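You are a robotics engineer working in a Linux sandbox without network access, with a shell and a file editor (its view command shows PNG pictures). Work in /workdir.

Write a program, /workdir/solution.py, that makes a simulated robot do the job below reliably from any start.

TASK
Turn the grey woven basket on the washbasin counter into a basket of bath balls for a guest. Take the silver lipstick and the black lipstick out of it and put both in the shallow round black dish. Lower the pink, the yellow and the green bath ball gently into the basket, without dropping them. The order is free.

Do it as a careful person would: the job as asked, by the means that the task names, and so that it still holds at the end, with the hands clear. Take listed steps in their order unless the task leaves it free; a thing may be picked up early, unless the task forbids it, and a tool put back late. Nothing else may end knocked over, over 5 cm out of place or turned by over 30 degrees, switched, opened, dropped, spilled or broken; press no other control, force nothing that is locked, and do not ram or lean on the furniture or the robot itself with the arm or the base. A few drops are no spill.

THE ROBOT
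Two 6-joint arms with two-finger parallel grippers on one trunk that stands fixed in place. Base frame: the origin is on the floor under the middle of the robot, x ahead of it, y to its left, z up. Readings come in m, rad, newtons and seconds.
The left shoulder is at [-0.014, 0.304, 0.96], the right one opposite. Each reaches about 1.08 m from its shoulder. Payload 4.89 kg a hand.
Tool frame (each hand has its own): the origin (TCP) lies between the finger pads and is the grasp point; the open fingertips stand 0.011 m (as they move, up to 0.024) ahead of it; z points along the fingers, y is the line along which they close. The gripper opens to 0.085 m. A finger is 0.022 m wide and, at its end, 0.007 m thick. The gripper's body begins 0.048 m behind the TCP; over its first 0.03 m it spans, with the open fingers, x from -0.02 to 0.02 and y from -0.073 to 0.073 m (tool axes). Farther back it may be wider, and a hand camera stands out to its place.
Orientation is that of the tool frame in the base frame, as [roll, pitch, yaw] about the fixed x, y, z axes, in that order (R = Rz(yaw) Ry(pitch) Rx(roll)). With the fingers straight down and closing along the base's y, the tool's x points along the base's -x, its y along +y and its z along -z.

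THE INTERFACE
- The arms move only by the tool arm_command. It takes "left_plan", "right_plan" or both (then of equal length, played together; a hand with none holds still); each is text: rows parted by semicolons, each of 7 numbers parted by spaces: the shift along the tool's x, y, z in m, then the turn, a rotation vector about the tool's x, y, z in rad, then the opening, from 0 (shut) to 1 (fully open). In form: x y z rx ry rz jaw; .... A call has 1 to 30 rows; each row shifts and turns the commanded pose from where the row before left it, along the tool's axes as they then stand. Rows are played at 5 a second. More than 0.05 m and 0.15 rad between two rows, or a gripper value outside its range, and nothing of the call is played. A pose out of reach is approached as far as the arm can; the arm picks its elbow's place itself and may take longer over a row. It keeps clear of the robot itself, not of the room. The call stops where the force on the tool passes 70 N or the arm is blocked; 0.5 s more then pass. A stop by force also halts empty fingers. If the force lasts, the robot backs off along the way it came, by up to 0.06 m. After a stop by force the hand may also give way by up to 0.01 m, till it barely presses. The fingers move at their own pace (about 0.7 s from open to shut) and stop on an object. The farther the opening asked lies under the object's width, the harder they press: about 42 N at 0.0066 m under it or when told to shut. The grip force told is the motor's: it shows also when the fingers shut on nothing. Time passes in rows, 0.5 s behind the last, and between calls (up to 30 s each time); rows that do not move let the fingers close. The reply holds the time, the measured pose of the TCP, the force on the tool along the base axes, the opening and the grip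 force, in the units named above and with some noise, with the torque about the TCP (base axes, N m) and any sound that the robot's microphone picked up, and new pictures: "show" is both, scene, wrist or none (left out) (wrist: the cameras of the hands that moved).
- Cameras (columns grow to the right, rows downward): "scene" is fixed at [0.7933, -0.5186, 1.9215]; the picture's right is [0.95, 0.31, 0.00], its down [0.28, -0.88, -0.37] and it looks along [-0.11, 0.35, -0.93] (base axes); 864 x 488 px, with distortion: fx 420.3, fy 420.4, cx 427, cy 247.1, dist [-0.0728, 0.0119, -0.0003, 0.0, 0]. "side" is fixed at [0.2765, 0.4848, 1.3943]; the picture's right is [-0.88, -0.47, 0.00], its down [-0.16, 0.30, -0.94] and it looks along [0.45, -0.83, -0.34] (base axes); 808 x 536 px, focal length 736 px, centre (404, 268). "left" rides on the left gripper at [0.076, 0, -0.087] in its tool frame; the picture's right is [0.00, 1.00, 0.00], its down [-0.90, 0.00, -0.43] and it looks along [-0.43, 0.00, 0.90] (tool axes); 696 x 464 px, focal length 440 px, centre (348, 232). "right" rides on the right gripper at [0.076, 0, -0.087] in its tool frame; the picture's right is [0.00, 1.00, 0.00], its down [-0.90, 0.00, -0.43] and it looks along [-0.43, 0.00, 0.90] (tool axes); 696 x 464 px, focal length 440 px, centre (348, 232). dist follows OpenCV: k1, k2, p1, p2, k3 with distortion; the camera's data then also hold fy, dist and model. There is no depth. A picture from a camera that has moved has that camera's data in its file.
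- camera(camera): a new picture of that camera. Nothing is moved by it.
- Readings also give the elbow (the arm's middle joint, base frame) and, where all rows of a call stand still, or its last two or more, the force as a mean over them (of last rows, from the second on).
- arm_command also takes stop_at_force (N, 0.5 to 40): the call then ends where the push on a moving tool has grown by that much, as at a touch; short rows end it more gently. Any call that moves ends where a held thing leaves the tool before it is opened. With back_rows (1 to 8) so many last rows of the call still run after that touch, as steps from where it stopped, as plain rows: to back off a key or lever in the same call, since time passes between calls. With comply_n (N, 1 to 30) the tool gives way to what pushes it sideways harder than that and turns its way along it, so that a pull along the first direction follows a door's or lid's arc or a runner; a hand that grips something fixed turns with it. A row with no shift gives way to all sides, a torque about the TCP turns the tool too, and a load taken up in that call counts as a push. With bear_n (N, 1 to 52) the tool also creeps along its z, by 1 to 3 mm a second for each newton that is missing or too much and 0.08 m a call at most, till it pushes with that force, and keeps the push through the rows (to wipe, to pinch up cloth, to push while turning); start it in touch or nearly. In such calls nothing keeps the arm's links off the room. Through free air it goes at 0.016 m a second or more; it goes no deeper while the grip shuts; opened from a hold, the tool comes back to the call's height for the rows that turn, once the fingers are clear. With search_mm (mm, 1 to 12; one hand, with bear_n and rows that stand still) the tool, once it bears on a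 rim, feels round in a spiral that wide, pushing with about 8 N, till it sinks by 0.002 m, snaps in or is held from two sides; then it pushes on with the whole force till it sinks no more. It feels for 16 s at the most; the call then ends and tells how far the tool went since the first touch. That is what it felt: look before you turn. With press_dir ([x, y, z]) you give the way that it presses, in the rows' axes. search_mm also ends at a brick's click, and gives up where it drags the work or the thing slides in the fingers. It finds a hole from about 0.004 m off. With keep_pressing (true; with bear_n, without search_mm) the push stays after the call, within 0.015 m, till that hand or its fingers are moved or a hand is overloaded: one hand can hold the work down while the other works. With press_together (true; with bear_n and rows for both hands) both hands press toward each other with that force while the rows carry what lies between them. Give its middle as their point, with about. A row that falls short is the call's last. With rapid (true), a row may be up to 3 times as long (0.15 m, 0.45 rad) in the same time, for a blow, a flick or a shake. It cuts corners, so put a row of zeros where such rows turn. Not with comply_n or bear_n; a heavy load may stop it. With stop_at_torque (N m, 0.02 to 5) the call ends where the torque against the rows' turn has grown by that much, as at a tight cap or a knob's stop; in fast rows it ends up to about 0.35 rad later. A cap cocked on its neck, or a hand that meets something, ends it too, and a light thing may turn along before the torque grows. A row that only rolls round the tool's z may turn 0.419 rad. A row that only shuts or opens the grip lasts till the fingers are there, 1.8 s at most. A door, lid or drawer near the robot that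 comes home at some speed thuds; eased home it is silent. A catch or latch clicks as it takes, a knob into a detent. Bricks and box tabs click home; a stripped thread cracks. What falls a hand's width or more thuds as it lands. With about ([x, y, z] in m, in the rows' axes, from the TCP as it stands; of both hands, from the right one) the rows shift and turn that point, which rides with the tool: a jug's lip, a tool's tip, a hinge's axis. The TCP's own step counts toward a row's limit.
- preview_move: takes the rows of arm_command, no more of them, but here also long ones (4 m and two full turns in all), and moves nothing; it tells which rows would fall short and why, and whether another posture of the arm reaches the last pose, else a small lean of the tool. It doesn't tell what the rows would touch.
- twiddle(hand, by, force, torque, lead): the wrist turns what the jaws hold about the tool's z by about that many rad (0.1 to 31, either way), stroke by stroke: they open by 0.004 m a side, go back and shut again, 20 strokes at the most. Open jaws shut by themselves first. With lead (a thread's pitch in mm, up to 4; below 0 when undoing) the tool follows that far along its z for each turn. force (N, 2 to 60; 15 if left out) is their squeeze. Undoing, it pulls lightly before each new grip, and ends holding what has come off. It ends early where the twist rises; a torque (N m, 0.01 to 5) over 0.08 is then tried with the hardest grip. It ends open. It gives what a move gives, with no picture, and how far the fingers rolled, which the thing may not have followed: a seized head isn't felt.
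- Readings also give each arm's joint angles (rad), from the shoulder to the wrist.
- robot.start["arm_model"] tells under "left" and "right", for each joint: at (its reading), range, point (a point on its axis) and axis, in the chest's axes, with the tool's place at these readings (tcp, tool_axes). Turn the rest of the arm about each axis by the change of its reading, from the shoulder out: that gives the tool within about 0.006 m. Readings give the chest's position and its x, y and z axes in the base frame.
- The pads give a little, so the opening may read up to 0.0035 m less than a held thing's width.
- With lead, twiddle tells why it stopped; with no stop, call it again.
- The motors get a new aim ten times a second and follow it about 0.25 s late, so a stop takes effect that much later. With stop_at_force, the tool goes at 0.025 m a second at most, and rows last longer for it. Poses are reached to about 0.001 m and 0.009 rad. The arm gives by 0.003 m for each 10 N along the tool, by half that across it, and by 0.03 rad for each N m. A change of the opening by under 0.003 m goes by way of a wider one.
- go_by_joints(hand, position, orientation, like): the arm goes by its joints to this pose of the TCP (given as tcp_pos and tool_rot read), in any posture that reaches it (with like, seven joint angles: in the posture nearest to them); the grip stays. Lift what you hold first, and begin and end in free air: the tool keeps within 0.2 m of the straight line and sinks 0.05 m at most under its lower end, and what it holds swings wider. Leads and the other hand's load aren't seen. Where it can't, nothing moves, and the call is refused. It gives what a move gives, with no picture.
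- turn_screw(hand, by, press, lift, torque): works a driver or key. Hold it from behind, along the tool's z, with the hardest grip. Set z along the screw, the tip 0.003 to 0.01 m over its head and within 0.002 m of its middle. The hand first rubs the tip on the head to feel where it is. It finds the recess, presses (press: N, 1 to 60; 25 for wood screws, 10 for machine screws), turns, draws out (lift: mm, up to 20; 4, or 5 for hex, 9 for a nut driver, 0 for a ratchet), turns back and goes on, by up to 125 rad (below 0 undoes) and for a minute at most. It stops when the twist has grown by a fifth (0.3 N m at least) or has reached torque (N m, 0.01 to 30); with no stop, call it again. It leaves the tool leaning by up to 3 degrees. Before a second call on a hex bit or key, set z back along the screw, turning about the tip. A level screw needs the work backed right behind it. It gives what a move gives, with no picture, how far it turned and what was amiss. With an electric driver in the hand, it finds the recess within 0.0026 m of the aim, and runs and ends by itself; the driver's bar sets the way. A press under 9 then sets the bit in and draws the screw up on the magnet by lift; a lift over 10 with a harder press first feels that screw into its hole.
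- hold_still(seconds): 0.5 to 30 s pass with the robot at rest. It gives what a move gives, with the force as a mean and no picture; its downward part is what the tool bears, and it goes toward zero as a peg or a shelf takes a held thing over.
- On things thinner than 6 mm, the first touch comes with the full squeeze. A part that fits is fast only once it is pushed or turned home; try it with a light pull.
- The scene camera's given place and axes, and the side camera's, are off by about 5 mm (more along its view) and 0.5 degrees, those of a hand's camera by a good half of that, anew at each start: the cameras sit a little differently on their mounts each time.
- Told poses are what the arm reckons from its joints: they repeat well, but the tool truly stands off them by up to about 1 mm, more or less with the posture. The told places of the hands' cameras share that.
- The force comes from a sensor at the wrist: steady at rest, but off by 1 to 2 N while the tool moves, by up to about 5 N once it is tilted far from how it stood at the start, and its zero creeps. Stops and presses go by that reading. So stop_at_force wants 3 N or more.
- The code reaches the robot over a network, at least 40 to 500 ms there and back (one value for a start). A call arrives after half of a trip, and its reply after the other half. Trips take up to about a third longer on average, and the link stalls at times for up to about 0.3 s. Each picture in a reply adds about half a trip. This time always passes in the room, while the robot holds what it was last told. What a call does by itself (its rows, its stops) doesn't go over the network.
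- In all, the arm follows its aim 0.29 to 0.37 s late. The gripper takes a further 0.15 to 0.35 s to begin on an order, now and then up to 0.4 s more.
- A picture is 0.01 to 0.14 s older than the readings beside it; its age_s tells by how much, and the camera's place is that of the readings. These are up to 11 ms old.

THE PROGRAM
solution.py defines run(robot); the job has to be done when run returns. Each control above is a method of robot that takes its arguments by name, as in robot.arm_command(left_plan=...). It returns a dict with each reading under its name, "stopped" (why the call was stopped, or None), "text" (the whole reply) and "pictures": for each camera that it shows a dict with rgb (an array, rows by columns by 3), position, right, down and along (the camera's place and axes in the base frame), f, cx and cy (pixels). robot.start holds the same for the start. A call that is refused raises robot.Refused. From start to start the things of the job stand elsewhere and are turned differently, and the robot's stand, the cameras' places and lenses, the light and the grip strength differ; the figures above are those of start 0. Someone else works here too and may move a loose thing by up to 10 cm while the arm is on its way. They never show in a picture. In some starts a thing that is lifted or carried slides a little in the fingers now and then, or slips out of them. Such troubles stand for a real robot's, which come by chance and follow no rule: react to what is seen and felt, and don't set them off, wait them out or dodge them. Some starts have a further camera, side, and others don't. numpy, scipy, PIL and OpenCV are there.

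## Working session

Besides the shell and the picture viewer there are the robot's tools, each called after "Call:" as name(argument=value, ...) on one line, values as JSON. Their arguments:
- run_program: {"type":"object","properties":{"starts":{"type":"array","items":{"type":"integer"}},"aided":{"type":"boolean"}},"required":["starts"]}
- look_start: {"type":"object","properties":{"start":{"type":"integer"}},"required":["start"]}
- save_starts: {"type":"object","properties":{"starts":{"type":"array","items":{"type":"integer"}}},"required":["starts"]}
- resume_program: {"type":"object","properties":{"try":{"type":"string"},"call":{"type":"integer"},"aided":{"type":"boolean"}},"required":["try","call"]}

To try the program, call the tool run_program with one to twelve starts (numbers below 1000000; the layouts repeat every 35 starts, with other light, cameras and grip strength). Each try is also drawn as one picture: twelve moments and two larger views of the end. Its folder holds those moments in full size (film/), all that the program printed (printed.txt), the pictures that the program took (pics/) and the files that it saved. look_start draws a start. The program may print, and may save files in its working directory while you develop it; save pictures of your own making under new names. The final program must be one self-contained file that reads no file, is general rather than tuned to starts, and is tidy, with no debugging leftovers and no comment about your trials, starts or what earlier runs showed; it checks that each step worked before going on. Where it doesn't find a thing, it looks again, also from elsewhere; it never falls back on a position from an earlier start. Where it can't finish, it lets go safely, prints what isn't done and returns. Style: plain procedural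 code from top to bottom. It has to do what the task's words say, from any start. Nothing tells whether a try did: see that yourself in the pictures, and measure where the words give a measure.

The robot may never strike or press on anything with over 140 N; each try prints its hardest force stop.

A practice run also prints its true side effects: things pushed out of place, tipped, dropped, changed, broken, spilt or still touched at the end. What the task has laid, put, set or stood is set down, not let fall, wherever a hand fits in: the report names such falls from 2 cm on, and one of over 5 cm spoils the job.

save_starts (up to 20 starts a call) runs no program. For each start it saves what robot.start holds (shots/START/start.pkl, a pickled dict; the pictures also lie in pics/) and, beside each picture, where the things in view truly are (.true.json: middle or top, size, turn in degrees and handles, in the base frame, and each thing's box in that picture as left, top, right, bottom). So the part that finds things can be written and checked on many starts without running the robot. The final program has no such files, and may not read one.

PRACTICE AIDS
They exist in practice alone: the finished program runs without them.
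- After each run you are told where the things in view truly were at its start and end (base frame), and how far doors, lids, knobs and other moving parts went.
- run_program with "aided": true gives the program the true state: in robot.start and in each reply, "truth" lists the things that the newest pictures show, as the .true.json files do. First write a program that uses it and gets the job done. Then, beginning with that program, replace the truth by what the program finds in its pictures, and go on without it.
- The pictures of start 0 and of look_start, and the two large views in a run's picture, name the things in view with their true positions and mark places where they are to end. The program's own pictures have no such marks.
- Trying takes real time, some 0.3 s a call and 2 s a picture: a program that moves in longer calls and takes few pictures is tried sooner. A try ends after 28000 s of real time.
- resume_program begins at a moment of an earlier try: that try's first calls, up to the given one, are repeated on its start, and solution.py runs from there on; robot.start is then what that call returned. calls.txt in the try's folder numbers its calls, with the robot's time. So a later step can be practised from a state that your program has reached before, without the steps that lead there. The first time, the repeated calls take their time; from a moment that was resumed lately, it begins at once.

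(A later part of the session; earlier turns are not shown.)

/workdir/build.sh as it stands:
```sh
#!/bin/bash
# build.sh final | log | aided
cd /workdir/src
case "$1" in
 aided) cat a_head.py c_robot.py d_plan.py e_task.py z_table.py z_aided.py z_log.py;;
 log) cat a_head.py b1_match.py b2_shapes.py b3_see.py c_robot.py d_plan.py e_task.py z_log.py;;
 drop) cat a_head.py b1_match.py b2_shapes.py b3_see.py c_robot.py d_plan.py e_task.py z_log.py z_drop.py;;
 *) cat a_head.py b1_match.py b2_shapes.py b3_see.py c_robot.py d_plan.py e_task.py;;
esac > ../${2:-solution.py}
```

```bash
cd /workdir && sed -n 420,1000p solution.py
```

```text
def see_dish(job, view):
    def dark(best, share=0.5):
        inside = colours_at(view, at_height(best.pose[:2] + (DISH_RADIUS - 0.009) * ring(32), rim))
        return share_of(inside[:, 1] < -0.5) > share

    def shape(poses):
        return pieces(at_height(poses[:, None, :2] + circle(DISH_RADIUS, 48), rim))

    rim = COUNTER_Z + DISH_HEIGHT
    size = pixel_size(view, rim)
    if job.dish is not None:
        best = fit(view, shape, job.dish, [0.002, 0.002], 0.002 / size, past=True)[0]
        if best.score > 0.48 and best.share > 0.5 and dark(best):
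            job.dish = best.pose
        elif best.share > 0.5 and can_miss(job, view, at_height(job.dish, rim)):
            if best.score < 0.36 or not dark(best, 0.25):
                job.dish = None
    if job.dish is None:
        job.post_votes = np.zeros((2, len(POST_PLACES)))
        seeds = ground_spots(job, view, rim, 5)[:, :2]
        found = fit(view, shape, seeds, [5 * size] * 2, 5, keep=4, past=True, least_share=0.5)
        job.dish = next((best.pose for best in found if best.score > 0.52 and best.share > 0.5 and dark(best)), None)
    if job.dish is not None:
        see_post(job, view)


def see_post(job, view):
    """Add up, for each place round the dish's rim, how much it looks like the foot of a dark upright post."""
    feet = at_height(job.dish + POST_PLACES, COUNTER_Z + DISH_HEIGHT + 0.005)
    tops = at_height(feet, COUNTER_Z + POST_HEIGHT - 0.005)
    score, share = match(view, pieces(*rod_sides(view, feet, tops, POST_RADIUS, 12)), 3, past=True)
    light = np.array([share_of(colours_at(view, line)[:, 1] > -0.2) for line in np.linspace(feet, tops, 12, axis=1)])
    weight = share * np.minimum(np.abs(pixels(view, tops) - pixels(view, feet)), 120)
    job.post_votes += weight * (score - light), weight
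    belief = (job.post_votes[0] + 20) / (job.post_votes[1] + 40)
    job.posts = list(job.dish + POST_PLACES[belief > belief.max() - 0.1])


def tint_misfits(colours):
    """How unlike each of the balls these colours are; under 1 is a match. Shade makes a colour warmer."""
    tints = -np.diff(colours, axis=-1)[..., None, :] - list(BALL_TINTS.values())
    return np.hypot(tints @ (0.88, -0.47) / 0.055, (tints @ (0.47, 0.88) - 0.05) / 0.15)


def ball_misfits(view, centre):
    """How unlike each of the balls a place looks. A ball is lighter than its surroundings; glare has no tint."""
    rings = [sphere_rims(view, centre[None], share * BALL_RADIUS)[0] for share in (0.3, 0.6, 0.85, 1.25)]
    face, around = colours_at(view, np.vstack(rings[:3])), colours_at(view, rings[3])
    if len(face) < 30 or share_of(around[:, 1] < np.percentile(face[:, 1], 70) - 0.15) < 0.4:
        return np.full(len(COLOURS), 9.0)
    face = face[(face[:, 1] > -0.9) & (face[:, 1] > np.percentile(face[:, 1], 70) - 0.5)]
    tinted = face[np.max(face + view.white, -1) < GLARE]
    if len(tinted) > 10:
        return np.median(tint_misfits(tinted), 0)
    return np.full(len(COLOURS), 0.9 if len(face) > 20 else 9.0)


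def see_balls(job, view):
    def shape(poses):
        return ball_outlines(view, poses)

    level = COUNTER_Z + BALL_MIDDLE
    spots, size = ground_spots(job, view, level + 0.003, 5), 5 * pixel_size(view, level)
    colours = sample(view.colour, pixels(view, spots))
    tinted = (tint_misfits(colours - view.white).min(-1) < 1) & (colours[:, 1] > view.white[1] - 0.5)
    spots = spots[tinted | (colours.max(-1) > GLARE)]
    seeds = np.vstack([spots + height * unit(view.position - spots) for height in (0, 0.012, 0.03)])
    found = fit(view, shape, seeds, [size, size, 0.003], 5, keep=10, past=True, least_share=0.4)
    found = [best for best in found if best.score > 0.5]
    shifts = combinations(np.arange(-4, 5) * 0.002, np.arange(-4, 5) * 0.002, [0, 0.006])
    for ball in job.balls.values():
        near = fit(view, shape, ball + shifts, [0.002, 0.002, 0.002], 5, past=True, pull=0.001, anchor=ball)
        found += [best for best in near if best.score > 0.33]
    centres, costs = [], []
    for best in sorted(found, key=lambda each: -each.score):
        misfits = ball_misfits(view, best.pose)
        alone = all(np.linalg.norm(best.pose - centre) > 0.035 for centre in centres)
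        if best.share > 0.45 and alone and misfits.min() < 1 and -0.02 < best.pose[2] - level < 0.07:
            centres.append(best.pose)
            costs.append([misfit - 0.5 * (name in job.balls and apart(best.pose, job.balls[name]) < 0.015)
                          + 9 * bool(job.load and job.load.colour == name) for name, misfit in zip(COLOURS, misfits)])
    for name, ball in list(job.balls.items()):
        in_view = match(view, shape(ball[None]), 1, past=True)[1][0] > 0.75
        if in_view and can_miss(job, view, ball) and ball_misfits(view, ball).min() > 1.3:
            del job.balls[name]
    for row, column in zip(*linear_sum_assignment(np.minimum(np.reshape(costs, (-1, len(COLOURS))), 2))):
        if costs[row][column] < 1.2:
            centre = centres[row]
            rest = FLOOR_Z + BALL_MIDDLE if in_basket(job, centre) else level
            if centre[2] < rest + 0.008 or not in_basket(job, centre):
                centre = centre + (rest - centre[2]) * (centre - view.position) / (centre - view.position)[2]
            job.balls = {name: ball for name, ball in job.balls.items() if apart(ball, centre) > 0.015}
            job.balls[COLOURS[column]] = centre


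def is_gold(colours):
    return colours[:, 0] - colours[:, 2] > 0.5


def golden(view, stick):
    """The share of a lipstick's base that shows gold."""
    axis = unit(stick[1] - stick[0])
    base = discs(stick[0] + np.linspace(0.003, 0.028, 12)[:, None] * axis, np.tile(axis, (12, 1)), STICK_RADIUS, 24)
    return share_of(is_gold(colours_at(view, base.reshape(-1, 3))))


def upright_sticks(job, view):
    """Fits of a standing lipstick. A weak fit gains from one at the same place that was seen from elsewhere."""
    def sticks(tops):
        return tops[:, None] - np.array([STICK_LENGTH * UP, 0 * UP])

    size = 4 * pixel_size(view, STICK_TOP_Z)
    found = fit(view, lambda poses: stick_outlines(view, sticks(poses)), ground_spots(job, view, STICK_TOP_Z, 4),
                [size, size, 0], 4, keep=8, past=True, least_share=0.6)
    for best in found:
        best.stick, sight = sticks(best.pose[None])[0], unit(view.position - best.pose)
        best.score += 0.2 * min(golden(view, best.stick) / 0.05, 1)
        if best.score > 0.52 and best.share > 0.6:
            if any(apart(top, best.pose) < 0.004 and sight @ way < 0.988 for top, way in job.sightings):
                best.score += 0.22
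            job.sightings.append((best.pose, sight))
    return found


def fallen_sticks(job, view):
    """Fits of a lying lipstick, with its base where the picture shows gold."""
    def sticks(poses):
        axes = at_height(np.c_[np.cos(poses[:, 2]), np.sin(poses[:, 2])], 0)
        ground = np.where(in_basket(job, poses) | in_dish(job, poses), FLOOR_Z, COUNTER_Z)
        bases = at_height(poses, ground + STICK_RADIUS)
        return bases[:, None] + np.array([[-0.014], [STICK_LENGTH - 0.014]]) * axes[:, None]

    spots = ground_spots(job, view, COUNTER_Z + 2 * STICK_RADIUS, 3)
    spots = spots[is_gold(sample(view.colour, pixels(view, spots)) - view.white)]
    spots = np.unique(np.round(spots / 0.004), axis=0) * 0.004
    seeds = [(x, y, heading) for x, y, _ in spots for heading in headings(48)]
    found = fit(view, lambda poses: fallen_outlines(view, sticks(poses)), seeds, [0.002, 0.002, 0.06],
                0.003 / pixel_size(view, COUNTER_Z), keep=8, past=True, least_share=0.6)
    for best in found:
        best.stick = sticks(best.pose[None])[0]
        best.score += 0.45 * golden(view, best.stick) - 0.05
    return found


def see_sticks(job, view):
    def good(found):
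        found = sorted(found, key=lambda best: -best.score)
        return [best.stick for best in found if best.score > 0.74 and best.share > 0.6]

    def touching(a, b):
        return rod_gap(np.linspace(*a, 5), *b).min() < 0.016

    wanted = "lipstick" in missing(job) or not all(map(stands, job.sticks))
    fallen, kept = good(fallen_sticks(job, view)) if wanted else [], []
    for stick in job.sticks:
        best = fit(view, lambda poses: stick_outlines(view, stick + poses[:, None]), np.zeros(3), [0.002, 0.002, 0],
                   0.002 / pixel_size(view, STICK_TOP_Z), past=True)[0]
        if not stands(stick) and (anew := [each for each in fallen if touching(each, stick)]):
            kept.append(anew[0])
        elif best.score > 0.52 and best.share > 0.6:
            kept.append(stick + best.pose)
        elif best.score > 0.38 or best.share < 0.8 or golden(view, stick) > 0.5 or not can_miss(job, view, stick[1]):
            kept.append(stick)
    job.sticks = kept
    for stick in fallen + good(upright_sticks(job, view)) if "lipstick" in missing(job) else []:
        if "lipstick" in missing(job) and not any(touching(stick, other) for other in job.sticks):
            job.sticks.append(stick)
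    if "lipstick" not in missing(job):
        job.sightings = []


def look(job):
    """Take a picture with the working hand, and bring what is known of the things up to date."""
    view = read_view(job.robot.camera(camera=job.hand)["pictures"][job.hand], job.mountings[job.hand])
    place, turn = measured_pose(job.reading, job.hand)
    width = job.reading[job.hand + "_opening"]
    finger = finger_points(round(width, 3))
    pad = combinations([-0.011, 0.011], [width / 2], [tip_ahead(width), -0.035])
    for side in (1, -1):
        hide(view, place + np.vstack([finger[finger[:, 1] > 0], pad]) * (1, side, 1) @ turn.T)
    if job.load:
        hide(view, sphere_rims(view, place + job.load.spheres[:, :3] @ turn.T, job.load.spheres[0, 3] + 0.004))
    if job.doubt:
        see_counter(job, view)
    view.open_to = lambda points: past_basket(job, view, points)
    ground = ground_spots(job, view, COUNTER_Z, 8)
    colours = sample(view.colour, pixels(view, ground[view.open_to(ground)]))
    if len(colours) > 150:
        job.whites[job.hand].append(np.percentile(colours, 60, axis=0))
    whites = np.array(job.whites[job.hand] or [np.percentile(view.colour, 60, axis=(0, 1))])
    view.white = np.median(whites - whites[:, 1:2], 0) + whites[-1, 1]
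    for see in (see_basket, see_dish, see_balls, see_sticks):
        see(job, view)
    if not job.stations and sticks_in_basket(job):
        job.stations = [job.basket]


def first_look(job):
    """Calibrate the hand cameras and find the counter, with any camera that shows it."""
    job.mountings = {hand: camera_mounting(job.robot.start, hand) for hand in job.arms}
    for camera in 2 * [name for name in ("scene", "side", "right", "left") if name in job.robot.start["pictures"]]:
        job.counter = find_counter(read_view(job.robot.camera(camera=camera)["pictures"][camera]))
        if job.counter is not None:
            return


# ---------------------------------------------------------------- the robot's shape and reach

def finger_joint(width):
    """Sideways place and height behind the TCP of the joint that carries a finger."""
    side = width / 2 + 0.0075
    return side, 0.0775 - np.sqrt(0.0575 ** 2 - (side - 0.0132) ** 2)


def tip_ahead(width):
    return 0.0445 - finger_joint(width)[1]


@lru_cache(maxsize=None)
def finger_points(width):
    """Points along the outer edges of both fingers and their links, in the tool frame."""
    side, joint = finger_joint(width)
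    swing = np.arcsin(0.037 / 0.0575) - np.arcsin((side - 0.0132) / 0.0575)
    crank = (0.0371 + 0.0315 * np.cos(swing) + 0.0038 * np.sin(swing),
             0.0835 - 0.0315 * np.sin(swing) + 0.0038 * np.cos(swing))
    pad, tip = width / 2, -tip_ahead(width)
    outer = [(0.011, pad, tip), (0.011, pad + 0.0065, tip), (0.011, pad + 0.0125, tip + 0.006),
             (0.011, pad + 0.0125, tip + 0.037), (0.0135, pad + 0.0145, tip + 0.039),
             (0.0135, side + 0.021, joint + 0.001), (0.0135, side + 0.0242, joint + 0.0055), (0.0135, *crank)]
    inner = [(0.0195, side + 0.0055, joint - 0.004), (0.0195, 0.019, 0.074)]
    back = [(0.0, y, h) for _, y, h in outer[1:4]]
    points = []
    for line, spacing in ((outer, 0.0035), (back, 0.006), (inner, 0.012)):
        for a, b in zip(line, line[1:]):
            count = int(np.linalg.norm(np.subtract(a, b)) / spacing) + 1
            points.extend(np.linspace(a, b, count, endpoint=False))
        points.append(line[-1])
    return np.unique(np.concatenate([np.array(points) * (sx, sy, -1) for sx in (1, -1) for sy in (1, -1)]), axis=0)


def hand_spheres(width):
    """The whole hand as rows of x, y, z and radius in the tool frame."""
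    fingers = finger_points(round(width, 4))
    body = [(0, y, -h, r) for y, h, r in ((0, 0.066, 0.02), (0.022, 0.08, 0.023), (-0.022, 0.08, 0.023))]
    body += [(0, 0, -h, 0.041) for h in (0.115, 0.14, 0.165)]
    body += [(-0.042, y, -h, 0.019) for y in (-0.008, 0.008) for h in (0.092, 0.112)]
    body += [(0.08, 0, -0.1, 0.024), (0.05, 0, -0.115, 0.012)]
    return np.vstack([np.c_[fingers, np.zeros(len(fingers))], body])


def read_arm(start, hand):
    """Link lengths from the arm's model. The left arm is handled as the mirror image of a right one."""
    model = start["arm_model"][hand]
    point, axis = np.array(model["point"]), np.array(model["axis"])
    mirror = np.array([1.0, 1.0 if hand == "right" else -1.0, 1.0])
    offsets = (point - point[0]) @ axis[1] * mirror[1]
    return SimpleNamespace(
        mirror=mirror, base=(point[0] + start["chest position"]) * mirror,
        upper_offset=offsets[1], fore_offset=offsets[3], wrist_offset=offsets[5],
        upper=np.linalg.norm(np.cross(point[3] - point[1], axis[1])), fore=np.linalg.norm(point[4] - point[3]),
        wrist=abs((point[6] - point[5]) @ axis[5]), tool=abs((model["tcp"] - point[5]) @ axis[6]),
        limits=np.array(model["range"])[[0, 1, 3, 4, 5, 6]])


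def resting_spheres(start, hand):
    """An arm as it stands at the start, as rows of x, y, z and radius."""
    model, (place, turn) = start["arm_model"][hand], measured_pose(start, hand)
    point, axis = np.array(model["point"]) + start["chest position"], np.array(model["axis"][1])
    chain = [point[1], point[3] + (point[1] - point[3]) @ axis * axis, *point[3:], place - 0.1 * turn[:, 2]]
    links = [np.c_[np.linspace(a, b, count), np.full(count, radius)] for a, b, (radius, count)
             in zip(chain, chain[1:], [(0.064, 5), (0.064, 2), (0.044, 7), (0.042, 3), (0.042, 3), (0.042, 2)])]
    return np.vstack(links + [np.r_[place - 0.05 * turn[:, 2], 0.11]]).astype(np.float32)


def starts_as_modelled(start, hand, arm):
    """Whether an arm starts with its shoulder and elbow as posture has them; only such an arm is worked with."""
    joints = posture(arm, *(part[None] for part in measured_pose(start, hand)))[0][0]
    return np.allclose(np.abs(joints[:3]), np.abs(start[hand + "_joint angles"])[[0, 1, 3]], atol=0.1)
< truncated lines 281-298 >
...- arm.base) * ahead, -1), wrist[:, 2] - arm.base[2]
    bend = np.arccos(np.clip((out ** 2 + up ** 2 - arm.upper ** 2 - arm.fore ** 2) / (2 * arm.upper * arm.fore), -1, 1))
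    lift = np.arctan2(out, up) - np.arctan2(arm.fore * np.sin(bend), arm.upper + arm.fore * np.cos(bend))
    dip = np.arctan2(-link[:, 2], np.sum(link * ahead, -1))
    swing = np.arccos(np.clip(np.sum(pointing * normal, -1), -1, 1))
    roll = np.arctan2(np.sum(across * np.cross(link, pointing), -1), -np.sum(across * link, -1))
    joints = np.stack([heading, lift, bend, lift + bend - dip, swing, roll], -1)
    usable = np.all((joints > arm.limits[:, 0] + 0.12) & (joints < arm.limits[:, 1] - 0.12), -1)
    usable &= (bend > 0.25) & (np.sin(swing) > 0.4)
    upper = arm.upper * (np.sin(lift)[:, None] * ahead + np.cos(lift)[:, None] * UP)
    shoulder, elbow = arm.base + arm.upper_offset * normal, arm.base + upper + arm.fore_offset * normal
    fore_end = wrist + (arm.fore_offset - arm.wrist_offset) * normal
    links = [(shoulder, shoulder + upper, 0.064, 6), (shoulder + upper, elbow, 0.064, 3),
             (elbow, fore_end, 0.044, 10), (fore_end - 0.02 * normal, wrist, 0.042, 5),
             (wrist - 0.02 * link, centre, 0.042, 4), (centre - 0.02 * pointing, centre + 0.05 * pointing, 0.042, 3)]
    spheres = np.concatenate([np.linspace(a, b, count, axis=1) for a, b, _, count in links], 1) * arm.mirror
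    radii = np.concatenate([[radius] * count for _, _, radius, count in links])
    return joints, usable, spheres, radii


def rolled(arm, places, pointing, roll):
    """Tool orientations from the fingers' direction and the angle of the last joint."""
    mirrored = pointing * arm.mirror
    link = wrist_axes(arm, places * arm.mirror, mirrored)[3]
    across = (np.sin(roll)[:, None] * np.cross(link, mirrored) - np.cos(roll)[:, None] * link) * arm.mirror
    return np.stack([across, np.cross(pointing, across), pointing], -1)


def hand_turns(angles):
    """Fingers-down orientations for rows of heading of the tool's x, lean about its x and lean about its y."""
    return Rotation.from_euler("ZXY", np.asarray(angles) + (0, np.pi, 0)).as_matrix()


def placed(places, turns, points):
    """Tool frame points in the base frame for many poses."""
    return (places[:, None] + points @ turns.transpose(0, 2, 1)).astype(np.float32)


# ---------------------------------------------------------------- clearances

def box_gap(points, low, high):
    return np.linalg.norm(np.maximum(np.maximum(low - points, points - high), 0), axis=-1)


def upright_gap(sideways, above):
    """Distance to an upright body, from the distances to its outline and over its top."""
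    return np.hypot(np.maximum(sideways, 0), np.maximum(above, 0)) + np.minimum(np.maximum(sideways, above), 0)


def rod_gap(points, a, b):
    along = np.clip((points - a) @ (b - a) / np.sum((b - a) ** 2), 0, 1)
    return np.linalg.norm(points - a - along[..., None] * (b - a), axis=-1)


def room_gap(job, points):
    local = np.concatenate([to_local(job.counter, points), points[..., 2:] - COUNTER_Z], -1)
    return np.min([box_gap(local, low, high) for low, high in KEEP_OUT], 0) - job.doubt


def basin_gap(job, points):
    scaled = (to_local(job.counter, points) - BASIN_MIDDLE) / BASIN_RADII
    return (np.linalg.norm(scaled, axis=-1) - 1) * min(BASIN_RADII)


def thing_gap(job, points, skip):
    """Distance to the counter top and to what stands on it, apart from the thing to skip."""
    height = points[..., 2] - COUNTER_Z
    gaps = [upright_gap(-COUNTER_SIZE[0] - to_local(job.counter, points)[..., 0], height),
            upright_gap(basin_gap(job, points), height - BASIN_RIM)]
    if job.basket is not None and skip is not job.basket:
        beyond = np.max(np.abs(to_local(job.basket, points)) - BASKET_INNER - BASKET_WALL / 2, -1)
        gaps += [upright_gap(np.abs(beyond) - BASKET_WALL / 2, height - BASKET_HEIGHT),
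                 upright_gap(beyond, points[..., 2] - FLOOR_Z)]
    if job.dish is not None:
        gaps.append(upright_gap(np.abs(apart(points, job.dish) - DISH_RADIUS) - 0.003, height - DISH_HEIGHT))
        gaps += [upright_gap(apart(points, post) - POST_RADIUS - 0.004, height - POST_HEIGHT - 0.005)
                 for post in job.posts]
    gaps += [np.linalg.norm(points - ball, axis=-1) - BALL_RADIUS for ball in job.balls.values()
             if ball is not skip and not (skip is job.basket and in_basket(job, ball))]
    for stick in job.sticks:
        if stick is not skip:
            inset = unit(stick[1] - stick[0]) * 0.007
            gaps.append(rod_gap(points, stick[0] + inset, stick[1] - inset) - STICK_RADIUS - 0.001)
    return np.min(gaps, 0)


def clearance(job, hand, places, turns, width, skip=None, load=()):
    """For many poses: slack toward the room and the other arm (below 0 where unusable), and gap to the things."""
    slack, gap = np.full(len(places), -1.0), np.full(len(places), -1.0)
    _, usable, spheres, radii = posture(job.arms[hand], places, turns)
    body = np.vstack([hand_spheres(width), *load])
    own = hand_spheres(width)
    coarse = own[(own[:, 3] > 0) | (np.arange(len(own)) % 3 == 0)]
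    other = job.resting[hand]
    for rows in np.array_split(np.flatnonzero(usable), usable.sum() // 500 + 1):
        arm = spheres[rows].astype(np.float32)
        between = cdist(arm.reshape(-1, 3), other[:, :3]) - other[:, 3]
        between = between.min(1, initial=1).reshape(arm.shape[:2]) - radii
        slack[rows] = np.minimum(np.min(room_gap(job, arm) - radii, 1) - ARM_MARGIN, between.min(1) - 0.04)
        rows, arm = rows[slack[rows] > -0.02], arm[slack[rows] > -0.02]
        room = room_gap(job, placed(places[rows], turns[rows], coarse[:, :3])) - coarse[:, 3]
        slack[rows] = np.minimum(slack[rows], room.min(1) - ROOM_MARGIN)
        slack[rows] = np.minimum(slack[rows], np.min(thing_gap(job, arm[:, 9:], skip) - radii[9:], 1) - ARM_MARGIN)
        rows = rows[slack[rows] > -0.02]
        gap[rows] = np.min(thing_gap(job, placed(places[rows], turns[rows], body[:, :3]), skip) - body[:, 3], 1)
    return slack, gap


def strain(job, hand, places, turns, slack):
    """Cost of poses for being near the room or the end of reach, far from the present pose, or like a failed one."""
    arm = job.arms[hand]
    joints = posture(arm, places, turns)[0]
    now = posture(arm, *(part[None] for part in job.aim[hand]))[0][0]
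    cost = 40 * np.maximum(0.02 - slack, 0) + 1.5 * np.maximum(0.6 - joints[:, 2], 0)
    cost += 0.08 * np.abs(joints[:, 5] - now[5]) + 0.5 * (hand != job.hand)
    cost += 0.4 * (np.einsum("nij,ij->n", turns, job.aim[hand][1]) < 2.997)
    for place, turn in job.failed_poses:
        cost += (apart(places, place) < 0.012) & (np.einsum("nij,ij->n", turns, turn) > 2.85)
    return np.where(slack >= 0, cost, np.inf)


def rate(job, hand, places, turns, width, hover, wanted, skip=None, load=()):
    """Cost of working at poses that are reached straight down from the hover height; wanted is a roomy gap."""
    cost = np.full(len(places), np.inf)
    slack, gap = clearance(job, hand, places, turns, width, skip, load)
    rows = np.flatnonzero((slack >= 0) & (gap > -0.0005))
    above = clearance(job, hand, at_height(places[rows], hover), turns[rows], width, skip, load)[0]
    cost[rows] = strain(job, hand, places[rows], turns[rows], np.minimum(slack[rows], above))
    return cost + 4 * np.maximum(1 - gap / wanted, 0) ** 2


# ---------------------------------------------------------------- moving

def measured_pose(reading, hand):
    turn = Rotation.from_euler("xyz", reading[hand + "_tool_rot"]).as_matrix()
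    return np.array(reading[hand + "_tcp_pos"], float), turn


def straight(arm, a, b, step, turn_step):
    """Poses along the straight way from pose a to pose b, with the last joint turning evenly."""
    rolls = posture(arm, np.array([a[0], b[0]]), np.array([a[1], b[1]]))[0][:, 5]
    fine = np.linspace(0, 1, 9)
    for _ in range(2):
        places = a[0] + fine[:, None] * (b[0] - a[0])
        pointing = unit(a[1][:, 2] + fine[:, None] * (b[1][:, 2] - a[1][:, 2]))
        turns = rolled(arm, places, pointing, rolls[0] + fine * (rolls[1] - rolls[0]))
        sweep = Rotation.from_matrix(turns[:-1].transpose(0, 2, 1) @ turns[1:]).magnitude().max() * (len(fine) - 1)
        fine = np.linspace(0, 1, int(max(np.linalg.norm(b[0] - a[0]) / step, sweep / turn_step)) + 2)
    return places, turns


def command(job, hand, rows, **options):
    jaw = np.clip(job.width[hand] / FULL_OPENING, 0, 1)
    plan = "; ".join(" ".join("%.5f" % value for value in (*row, jaw)) for row in rows)
    try:
        job.reading = job.robot.arm_command(**{hand + "_plan": plan}, **options)
    except job.robot.Refused as refusal:
        raise Setback("a move was refused: %s" % refusal)
    return job.reading["stopped"]


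def move(job, place, turn=None, step=0.04, touch=None):
    """Move the working hand straight to a pose. With touch (N), stop at contact; tells if it stopped.

    Rows count from the commanded pose, which is not told: it is tracked, and drawn toward the readings.
    """
    hand = job.hand
    start = job.aim[hand]
    goal = job.goal = (place, start[1] if turn is None else turn)
    places, turns = straight(job.arms[hand], start, goal, step, 0.12)
    back = turns[:-1].transpose(0, 2, 1)
    shifts = np.einsum("nij,nj->ni", back, np.diff(places, axis=0))
    rows = np.c_[shifts, Rotation.from_matrix(back @ turns[1:]).as_rotvec()]
    options = {"stop_at_force": touch} if touch else {}
    for first in range(0, len(rows), 30):
        stopped = command(job, hand, rows[first:first + 30], **options)
        reached = measured_pose(job.reading, hand)
        if stopped or np.linalg.norm(reached[0] - places[min(first + 30, len(rows))]) > 0.006:
            job.aim[hand] = reached
            if not touch:
                raise Setback("a move ended early: %s" % (stopped or "the hand fell short"))
            return True
    job.aim[hand] = ((goal[0] + reached[0]) / 2, Rotation.from_matrix([goal[1], reached[1]]).mean().as_matrix())
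    return False


def set_opening(job, width):
    """Open or shut the working hand and return the width that it then reads."""
    job.width[job.hand] = width
    command(job, job.hand, [[0] * 6] * 2)
    return job.reading[job.hand + "_opening"]


def travel(job, place, turn):
    """Take the working hand to a pose in free air, by way of other poses where the straight way isn't clear."""
    hand, arm = job.hand, job.arms[job.hand]
    width = job.reading[hand + "_opening"] if job.load else job.width[hand]
    load = job.load.spheres if job.load else ()
    ends = np.array([job.aim[hand][0], place]), np.array([job.aim[hand][1], turn])
    rolls = posture(arm, *ends)[0][:, 5]
    random = np.random.default_rng(0)
    share = np.r_[[0, 1] * 3, random.random(150)]
    shift = np.vstack([np.outer([0.02, 0.02, 0.05, 0.05, 0.1, 0.1], UP), random.normal((0, 0, 0.05), 0.08, (150, 3))])
    places = ends[0][0] + share[:, None] * (ends[0][1] - ends[0][0]) + shift
    pointing = ends[1][0, :, 2] + share[:, None] * (ends[1][1, :, 2] - ends[1][0, :, 2])
    pointing[6:] += random.normal(0, 0.15, (150, 3))
    share[6:] = np.clip(share[6:] + random.normal(0, 0.4, 150), 0, 1)
    turns = rolled(arm, places, unit(pointing), rolls[0] + share * (rolls[1] - rolls[0]))
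    places, turns = np.vstack([ends[0], places]), np.vstack([ends[1], turns])
    slack, gap = clearance(job, hand, places, turns, width, load=load)
    keep = np.r_[0, 1, 2 + np.flatnonzero((slack[2:] > 0) & (gap[2:] > PATH_MARGIN))[:50]]
    places, turns, slack, gap = places[keep], turns[keep], slack[keep], gap[keep]
    rolls = posture(arm, places, turns)[0][:, 5]
    length = np.linalg.norm(places[:, None] - places, axis=-1) + 0.03 * np.abs(rolls[:, None] - rolls) + 0.03
    clear = set()
    for _ in range(300):
        total, before = dijkstra(length, indices=0, return_predecessors=True)
        if not np.isfinite(total[1]):
            break
        route = [1]
        while route[0] != 0:
            route.insert(0, before[route[0]])
        for a, b in zip(route, route[1:]):
            if (a, b) not in clear:
                way = straight(arm, (places[a], turns[a]), (places[b], turns[b]), 0.01, 0.1)
                way_slack, way_gap = clearance(job, hand, *way, width, load=load)
                if (way_slack.min() < min(0, slack[a], slack[b]) - 0.002
                        or way_gap.min() < min(PATH_MARGIN, gap[a], gap[b]) - 0.001):
                    length[a, b] = length[b, a] = 0
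                    break
                clear.add((a, b))
        else:
            for node in route[1:]:
                move(job, places[node], turns[node], step=0.03 if job.load else 0.04)
            return
    raise Setback("no clear way for the %s hand" % hand)


def take_over(job, hand):
    """Make this the working hand; the other one first goes back to where it began."""
    if hand != job.hand:
        travel(job, *job.home[job.hand])
        job.hand = hand


# ---------------------------------------------------------------- choosing grasps and places

def choice(hand, places, turns, cost, **more):
    best = int(np.argmin(cost))
    return SimpleNamespace(hand=hand, place=places[best], turn=turns[best], cost=cost[best], entry=np.zeros(3), **more)


def cheapest(choices, what):
    best = min(choices, key=lambda option: option.cost, default=None)
    if best is None or not np.isfinite(best.cost):
        raise Setback("no clear pose to " + what)
    return best


def headings(count):
    return np.arange(count) * 2 * np.pi / count


def stick_load(stick, place, turn):
    """A lipstick as it lies in a hand that grips it at this pose."""
    ends = (stick - place) @ turn
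    inset = unit(ends[1] - ends[0]) * STICK_RADIUS
    spheres = np.c_[np.linspace(ends[0] + inset, ends[1] - inset, 6), np.full(6, STICK_RADIUS)]
    return SimpleNamespace(colour=None, source=stick, ends=ends, spheres=spheres, up=UP @ turn,
                           width=2 * STICK_RADIUS, carry=STICK_HOVER)


def ball_load(colour, ball, up):
    spheres = np.r_[held_centre(), BALL_RADIUS][None]
    return SimpleNamespace(colour=colour, source=ball, spheres=spheres, up=up, width=2 * BALL_RADIUS, carry=BALL_HOVER)


def best_grasp(job, hand, thing, places, turns, cost, openings, carry, wanted):
    """The cheapest of many grasps of a thing, with the wider of two openings where there is room for it."""
    narrow = cost + rate(job, hand, places, turns, openings[1], carry, wanted, skip=thing) + 0.4
    wide, rows = np.full(len(cost), np.inf), np.argsort(narrow)[:40]
    wide[rows] = cost[rows] + rate(job, hand, places[rows], turns[rows], openings[0], carry, wanted, skip=thing)
    opening = openings[0] if wide.min() < narrow.min() else openings[1]
    return choice(hand, places, turns, np.minimum(wide, narrow), hover=EMPTY_HOVER, opening=opening)
```

```bash
cd /workdir
./build.sh log && wc -l solution.py
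```

```text
1723 solution.py
```

Call:
run_program(starts=[2128,1008,2109,2111,2115,2120,1016,1042], aided=true)

```text
start 2128: the program ran to its end; ended at 455 s after 202 calls; force stops 0; side effects: none; picture: runs/026_start2128/film.png
truly, at the start (base frame, m): lipstick middle [0.824, 0.248, 0.887], turned -80.0 degrees; ring dish middle [0.96, 0.241, 0.912], turned -90.0 degrees; lipstick middle [0.78, 0.218, 0.887], turned -80.0 degrees; bath fizzer middle [0.634, 0.364, 0.874], turned -73.0 degrees; woven basket middle [0.8, 0.26, 0.894], turned -90.0 degrees; bath fizzer middle [0.668, 0.28, 0.874], turned -80.0 degrees; bath fizzer middle [0.689, 0.184, 0.874], turned -16.0 degrees; room spray bottle middle [0.654, 0.433, 1.179], turned -160.0 degrees; green purge knob middle [0.589, 0.656, 1.352], turned to 0.0 degrees (shut 0.0, open 90.0); candle glass middle [0.648, 0.558, 1.117], turned -90.0 degrees; scent refill box middle [0.715, 0.428, 1.169], turned -84.0 degrees; heater stop valve middle [0.638, 0.621, 1.378], turned to 90.0 degrees (shut 0.0, open 90.0); first aid tin lid middle [0.612, 0.668, 1.155], turned to -0.0 degrees (shut 0.0, open 100.0); first aid tin middle [0.612, 0.668, 1.111], turned -90.0 degrees; eucalyptus lotion bottle cap middle [0.715, 0.652, 1.237], turned -70.0 degrees; eucalyptus lotion bottle middle [0.715, 0.652, 1.159], turned -70.0 degrees
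truly, at the end (base frame, m): lipstick middle [0.943, 0.231, 0.888], turned -88.0 degrees; ring dish middle [0.96, 0.241, 0.912], turned -90.0 degrees; lipstick middle [0.95, 0.258, 0.888], turned -137.0 degrees; bath fizzer middle [0.773, 0.237, 0.878], turned -136.0 degrees; woven basket middle [0.798, 0.259, 0.894], turned -88.0 degrees; bath fizzer middle [0.822, 0.275, 0.878], turned -63.0 degrees; bath fizzer middle [0.776, 0.294, 0.878], turned 15.0 degrees; room spray bottle middle [0.654, 0.433, 1.179], turned -160.0 degrees; green purge knob middle [0.589, 0.656, 1.352], turned to 0.0 degrees (shut 0.0, open 90.0); candle glass middle [0.648, 0.558, 1.117], turned -90.0 degrees; scent refill box middle [0.715, 0.429, 1.169], turned -84.0 degrees; heater stop valve middle [0.638, 0.621, 1.378], turned to 90.0 degrees (shut 0.0, open 90.0); first aid tin lid middle [0.612, 0.668, 1.155], turned to -0.0 degrees (shut 0.0, open 100.0); first aid tin middle [0.612, 0.668, 1.111], turned -90.0 degrees; eucalyptus lotion bottle cap middle [0.715, 0.652, 1.237], turned -70.0 degrees; eucalyptus lotion bottle middle [0.715, 0.652, 1.159], turned -70.0 degrees
truly, parts that move: green purge knob turns from 0 (shut) to 90 (open) degrees: 0 at the start, 0 to 0 on the way, 0 at the end; heater stop valve turns from 0 (shut) to 90 (open) degrees: 90 at the start, 90 to 90 on the way, 90 at the end; first aid tin lid turns from 0 (shut) to 100 (open) degrees: -0 at the start, -0 to -0 on the way, -0 at the end; soap dispenser pump slides from 0 (shut) to 14 (open) mm: -0 at the start, -0 to -0 on the way, -0 at the end
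Done: the lipsticks are in the dish, the balls in the basket.

start 1008: the program ran to its end; ended at 280 s after 152 calls; force stops 0; side effects: none; picture: runs/026_start1008/film.png
truly, at the start (base frame, m): lipstick middle [0.824, 0.248, 0.887], turned -80.0 degrees; ring dish middle [0.96, 0.241, 0.912], turned -90.0 degrees; bath fizzer middle [0.634, 0.364, 0.874], turned -73.0 degrees; woven basket middle [0.8, 0.26, 0.894], turned -90.0 degrees; bath fizzer middle [0.668, 0.28, 0.874], turned -80.0 degrees; bath fizzer middle [0.689, 0.184, 0.874], turned -16.0 degrees; spray trigger middle [0.645, 0.458, 1.238], turned to -0.0 degrees (shut 0.0, open 22.0); room spray bottle middle [0.654, 0.433, 1.179], turned -160.0 degrees; scent refill box middle [0.715, 0.428, 1.169], turned -84.0 degrees; candle glass middle [0.648, 0.558, 1.117], turned -90.0 degrees; first aid tin lid middle [0.612, 0.668, 1.155], turned to -0.0 degrees (shut 0.0, open 100.0); heater stop valve middle [0.638, 0.621, 1.378], turned to 90.0 degrees (shut 0.0, open 90.0); first aid tin middle [0.612, 0.668, 1.111], turned -90.0 degrees
truly, at the end (base frame, m): lipstick middle [0.951, 0.261, 0.888], turned -60.0 degrees; ring dish middle [0.96, 0.241, 0.912], turned -90.0 degrees; lipstick middle [0.609, 0.313, 0.883], turned -105.0 degrees; bath fizzer middle [0.634, 0.364, 0.874], turned -73.0 degrees; woven basket middle [0.798, 0.248, 0.894], turned -90.0 degrees; bath fizzer middle [0.668, 0.28, 0.874], turned -80.0 degrees; bath fizzer middle [0.689, 0.184, 0.874], turned -16.0 degrees; spray trigger middle [0.645, 0.458, 1.238], turned to -0.0 degrees (shut 0.0, open 22.0); room spray bottle middle [0.654, 0.433, 1.179], turned -160.0 degrees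; scent refill box middle [0.715, 0.428, 1.169], turned -84.0 degrees; candle glass middle [0.648, 0.558, 1.117], turned -90.0 degrees; first aid tin lid middle [0.612, 0.668, 1.155], turned to -0.0 degrees (shut 0.0, open 100.0); heater stop valve middle [0.638, 0.621, 1.378], turned to 90.0 degrees (shut 0.0, open 90.0); first aid tin middle [0.612, 0.668, 1.111], turned -90.0 degrees; lipstick cap middle [0.609, 0.313, 0.9], turned -105.0 degrees
truly, parts that move: spray trigger turns from 0 (shut) to 22 (open) degrees: -0 at the start, -0 to -0 on the way, -0 at the end; first aid tin lid turns from 0 (shut) to 100 (open) degrees: -0 at the start, -0 to -0 on the way, -0 at the end; heater stop valve turns from 0 (shut) to 90 (open) degrees: 90 at the start, 90 to 90 on the way, 90 at the end; soap dispenser pump slides from 0 (shut) to 14 (open) mm: -0 at the start, -0 to -0 on the way, -0 at the end; basin tap lever turns from 0 (shut) to 25 (open) degrees: -0 at the start, -0 to -0 on the way, -0 at the end; basin tap heat collar turns from 45 (shut) to -45 (open) degrees: 0 at the start, 0 to 0 on the way, 0 at the end
Setback: no clear pose to set the lipstick down
Setback: no clear pose to look from
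Setback: no clear pose to look from
Setback: the lipstick did not come to rest where it should
Setback: no clear pose to set the lipstick down
Setback: the lipstick did not come to rest where it should
Setback: the lipstick did not come to rest where it should
Setback: the lipstick did not come to rest where it should
Not done: a lipstick is not in the dish; the green bath ball is not in the basket; the yellow bath ball is not in the basket; the pink bath ball is not in the basket

start 2109: the program ran to its end; ended at 265 s after 134 calls; force stops 0; side effects: none; picture: runs/026_start2109/film.png
truly, at the start (base frame, m): lipstick middle [0.847, -0.328, 0.887], turned -35.0 degrees; ring dish middle [0.92, -0.437, 0.912], turned -135.0 degrees; bath fizzer middle [0.805, -0.155, 0.874], turned -129.0 degrees; woven basket middle [0.822, -0.336, 0.894], turned -45.0 degrees; bath fizzer middle [0.714, -0.177, 0.874], turned -135.0 degrees; bath fizzer middle [0.665, -0.225, 0.874], turned -132.0 degrees
truly, at the end (base frame, m): lipstick middle [0.911, -0.419, 0.888], turned -117.0 degrees; ring dish middle [0.92, -0.437, 0.912], turned -135.0 degrees; lipstick middle [0.94, -0.428, 0.888], turned -30.0 degrees; bath fizzer middle [0.84, -0.33, 0.878], turned -149.0 degrees; woven basket middle [0.821, -0.338, 0.894], turned -45.0 degrees; bath fizzer middle [0.826, -0.379, 0.878], turned -128.0 degrees; bath fizzer middle [0.789, -0.333, 0.878], turned -95.0 degrees
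truly, parts that move: soap dispenser pump slides from 0 (shut) to 14 (open) mm: -0 at the start, -0 to -0 on the way, -0 at the end; spray trigger turns from 0 (shut) to 22 (open) degrees: -0 at the start, -0 to -0 on the way, -0 at the end; first aid tin lid turns from 0 (shut) to 100 (open) degrees: -0 at the start, -0 to -0 on the way, -0 at the end
Done: the lipsticks are in the dish, the balls in the basket.

start 2111: the program ran to its end; ended at 285 s after 142 calls; force stops 0; side effects: none; picture: runs/026_start2111/film.png
truly, at the start (base frame, m): lipstick middle [0.808, -0.287, 0.887], turned 39.0 degrees; ring dish middle [0.92, -0.437, 0.912], turned -135.0 degrees; lipstick middle [0.855, -0.311, 0.887], turned 39.0 degrees; bath fizzer middle [0.742, -0.105, 0.874], turned 143.0 degrees; woven basket middle [0.809, -0.314, 0.894], turned 29.0 degrees; bath fizzer middle [0.683, -0.158, 0.874], turned -147.0 degrees; bath fizzer middle [0.665, -0.262, 0.874], turned -125.0 degrees
truly, at the end (base frame, m): lipstick middle [0.922, -0.417, 0.888], turned -91.0 degrees; ring dish middle [0.92, -0.437, 0.912], turned -135.0 degrees; lipstick middle [0.903, -0.45, 0.888], turned -82.0 degrees; bath fizzer middle [0.789, -0.3, 0.878], turned 31.0 degrees; woven basket middle [0.807, -0.318, 0.894], turned 29.0 degrees; bath fizzer middle [0.835, -0.321, 0.878], turned -140.0 degrees; bath fizzer middle [0.795, -0.353, 0.878], turned -152.0 degrees
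truly, parts that move: spray trigger turns from 0 (shut) to 22 (open) degrees: -0 at the start, -0 to -0 on the way, -0 at the end; soap dispenser pump slides from 0 (shut) to 14 (open) mm: -0 at the start, -0 to -0 on the way, -0 at the end
Setback: the fingers met something on the way down
Setback: the ball could not be lowered nearer than 23 mm to the basket's floor
Done: the lipsticks are in the dish, the balls in the basket.

start 2115: the program ran to its end; ended at 314 s after 133 calls; force stops 0; side effects: none; picture: runs/026_start2115/film.png
truly, at the start (base frame, m): lipstick middle [0.793, -0.372, 0.887], turned -125.0 degrees; ring dish middle [0.885, -0.473, 0.912], turned -135.0 degrees; bath fizzer middle [0.767, -0.22, 0.874], turned -43.0 degrees; woven basket middle [0.785, -0.346, 0.894], turned -135.0 degrees; bath fizzer middle [0.715, -0.149, 0.874], turned -41.0 degrees; bath fizzer middle [0.621, -0.273, 0.874], turned -166.0 degrees; room spray bottle middle [0.804, -0.121, 1.179], turned 155.0 degrees; spray trigger middle [0.815, -0.096, 1.238], turned to -0.0 degrees (shut 0.0, open 22.0); scent refill box middle [0.844, -0.167, 1.169], turned -129.0 degrees; candle glass middle [0.888, -0.028, 1.117], turned -135.0 degrees
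truly, at the end (base frame, m): lipstick middle [0.875, -0.459, 0.888], turned -125.0 degrees; ring dish middle [0.885, -0.473, 0.912], turned -135.0 degrees; lipstick middle [0.903, -0.463, 0.888], turned -30.0 degrees; bath fizzer middle [0.778, -0.321, 0.878], turned -14.0 degrees; woven basket middle [0.787, -0.346, 0.894], turned -135.0 degrees; bath fizzer middle [0.783, -0.37, 0.878], turned -101.0 degrees; bath fizzer middle [0.825, -0.339, 0.878], turned -145.0 degrees; room spray bottle middle [0.804, -0.121, 1.179], turned 155.0 degrees; spray trigger middle [0.815, -0.096, 1.238], turned to -0.0 degrees (shut 0.0, open 22.0); scent refill box middle [0.844, -0.167, 1.169], turned -129.0 degrees; candle glass middle [0.888, -0.028, 1.117], turned -135.0 degrees
truly, parts that move: spray trigger turns from 0 (shut) to 22 (open) degrees: -0 at the start, -0 to -0 on the way, -0 at the end; soap dispenser pump slides from 0 (shut) to 14 (open) mm: -0 at the start, -0 to -0 on the way, -0 at the end; first aid tin lid turns from 0 (shut) to 100 (open) degrees: -0 at the start, -0 to -0 on the way, -0 at the end
Done: the lipsticks are in the dish, the balls in the basket.

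start 2120: the program ran to its end; ended at 266 s after 129 calls; force stops 0; side effects: none; picture: runs/026_start2120/film.png
truly, at the start (base frame, m): lipstick middle [0.814, -0.317, 0.887], turned 59.0 degrees; ring dish middle [0.92, -0.437, 0.912], turned -135.0 degrees; lipstick middle [0.867, -0.323, 0.887], turned 59.0 degrees; bath fizzer middle [0.804, -0.155, 0.874], turned 74.0 degrees; woven basket middle [0.825, -0.342, 0.894], turned 49.0 degrees; bath fizzer middle [0.66, -0.187, 0.874], turned 39.0 degrees; bath fizzer middle [0.733, -0.29, 0.874], turned 33.0 degrees
truly, at the end (base frame, m): lipstick middle [0.922, -0.415, 0.888], turned -86.0 degrees; ring dish middle [0.92, -0.437, 0.912], turned -135.0 degrees; bath fizzer middle [0.803, -0.331, 0.887], turned -170.0 degrees; woven basket middle [0.827, -0.342, 0.894], turned 49.0 degrees; bath fizzer middle [0.856, -0.336, 0.878], turned -6.0 degrees; bath fizzer middle [0.828, -0.38, 0.878], turned 6.0 degrees
truly, parts that move: spray trigger turns from 0 (shut) to 22 (open) degrees: -0 at the start, -0 to -0 on the way, -0 at the end; soap dispenser pump slides from 0 (shut) to 14 (open) mm: -0 at the start, -0 to -0 on the way, -0 at the end
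Done: the lipsticks are in the dish, the balls in the basket.

start 1016: the program ran to its end; ended at 313 s after 134 calls; force stops 0; side effects: none; picture: runs/026_start1016/film.png
truly, at the start (base frame, m): lipstick middle [0.808, -0.322, 0.887], turned -112.0 degrees; ring dish middle [0.92, -0.437, 0.912], turned -135.0 degrees; bath fizzer middle [0.745, -0.102, 0.874], turned -93.0 degrees; woven basket middle [0.794, -0.299, 0.894], turned -122.0 degrees; bath fizzer middle [0.694, -0.165, 0.874], turned -135.0 degrees; bath fizzer middle [0.686, -0.247, 0.874], turned -135.0 degrees; room spray bottle middle [0.839, -0.086, 1.179], turned 155.0 degrees; spray trigger middle [0.851, -0.061, 1.238], turned to -0.0 degrees (shut 0.0, open 22.0); scent refill box middle [0.879, -0.132, 1.169], turned -129.0 degrees
truly, at the end (base frame, m): lipstick middle [0.911, -0.422, 0.888], turned -117.0 degrees; ring dish middle [0.92, -0.437, 0.912], turned -135.0 degrees; lipstick middle [0.903, -0.447, 0.888], turned -72.0 degrees; bath fizzer middle [0.764, -0.296, 0.887], turned 40.0 degrees; woven basket middle [0.795, -0.301, 0.894], turned -122.0 degrees; bath fizzer middle [0.818, -0.283, 0.878], turned -148.0 degrees; bath fizzer middle [0.802, -0.338, 0.878], turned -139.0 degrees; room spray bottle middle [0.839, -0.086, 1.179], turned 155.0 degrees; spray trigger middle [0.851, -0.061, 1.238], turned to -0.0 degrees (shut 0.0, open 22.0); scent refill box middle [0.879, -0.132, 1.169], turned -129.0 degrees
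truly, parts that move: spray trigger turns from 0 (shut) to 22 (open) degrees: -0 at the start, -0 to -0 on the way, -0 at the end; soap dispenser pump slides from 0 (shut) to 14 (open) mm: -0 at the start, -0 to -0 on the way, -0 at the end; first aid tin lid turns from 0 (shut) to 100 (open) degrees: -0 at the start, -0 to -0 on the way, -0 at the end
Setback: the grip missed
Done: the lipsticks are in the dish, the balls in the basket.

start 1042: the program ran to its end; ended at 286 s after 141 calls; force stops 0; side effects: none; picture: runs/026_start1042/film.png
truly, at the start (base frame, m): ring dish middle [0.905, -0.456, 0.912], turned -26.0 degrees; bath fizzer middle [0.82, -0.165, 0.874], turned -89.0 degrees; woven basket middle [0.811, -0.337, 0.894], turned -141.0 degrees; bath fizzer middle [0.763, -0.231, 0.874], turned -118.0 degrees; bath fizzer middle [0.67, -0.24, 0.874], turned -53.0 degrees; room spray bottle middle [0.875, -0.121, 1.179], turned 155.0 degrees; spray trigger middle [0.886, -0.096, 1.238], turned to -0.0 degrees (shut 0.0, open 22.0)
truly, at the end (base frame, m): lipstick middle [0.887, -0.443, 0.888], turned -176.0 degrees; ring dish middle [0.905, -0.456, 0.912], turned -26.0 degrees; lipstick middle [0.919, -0.438, 0.888], turned -159.0 degrees; bath fizzer middle [0.81, -0.318, 0.878], turned -24.0 degrees; woven basket middle [0.815, -0.338, 0.894], turned -142.0 degrees; bath fizzer middle [0.806, -0.376, 0.878], turned -154.0 degrees; bath fizzer middle [0.857, -0.338, 0.878], turned -104.0 degrees; room spray bottle middle [0.875, -0.121, 1.179], turned 155.0 degrees; spray trigger middle [0.886, -0.096, 1.238], turned to -0.0 degrees (shut 0.0, open 22.0)
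truly, parts that move: spray trigger turns from 0 (shut) to 22 (open) degrees: -0 at the start, -0 to -0 on the way, -0 at the end; soap dispenser pump slides from 0 (shut) to 14 (open) mm: -0 at the start, -0 to -0 on the way, -0 at the end; left vanity door turns from 0 (shut) to 88 (open) degrees: 0 at the start, 0 to 0 on the way, 0 at the end; first aid tin lid turns from 0 (shut) to 100 (open) degrees: -0 at the start, -0 to -0 on the way, -0 at the end
Done: the lipsticks are in the dish, the balls in the basket.
```

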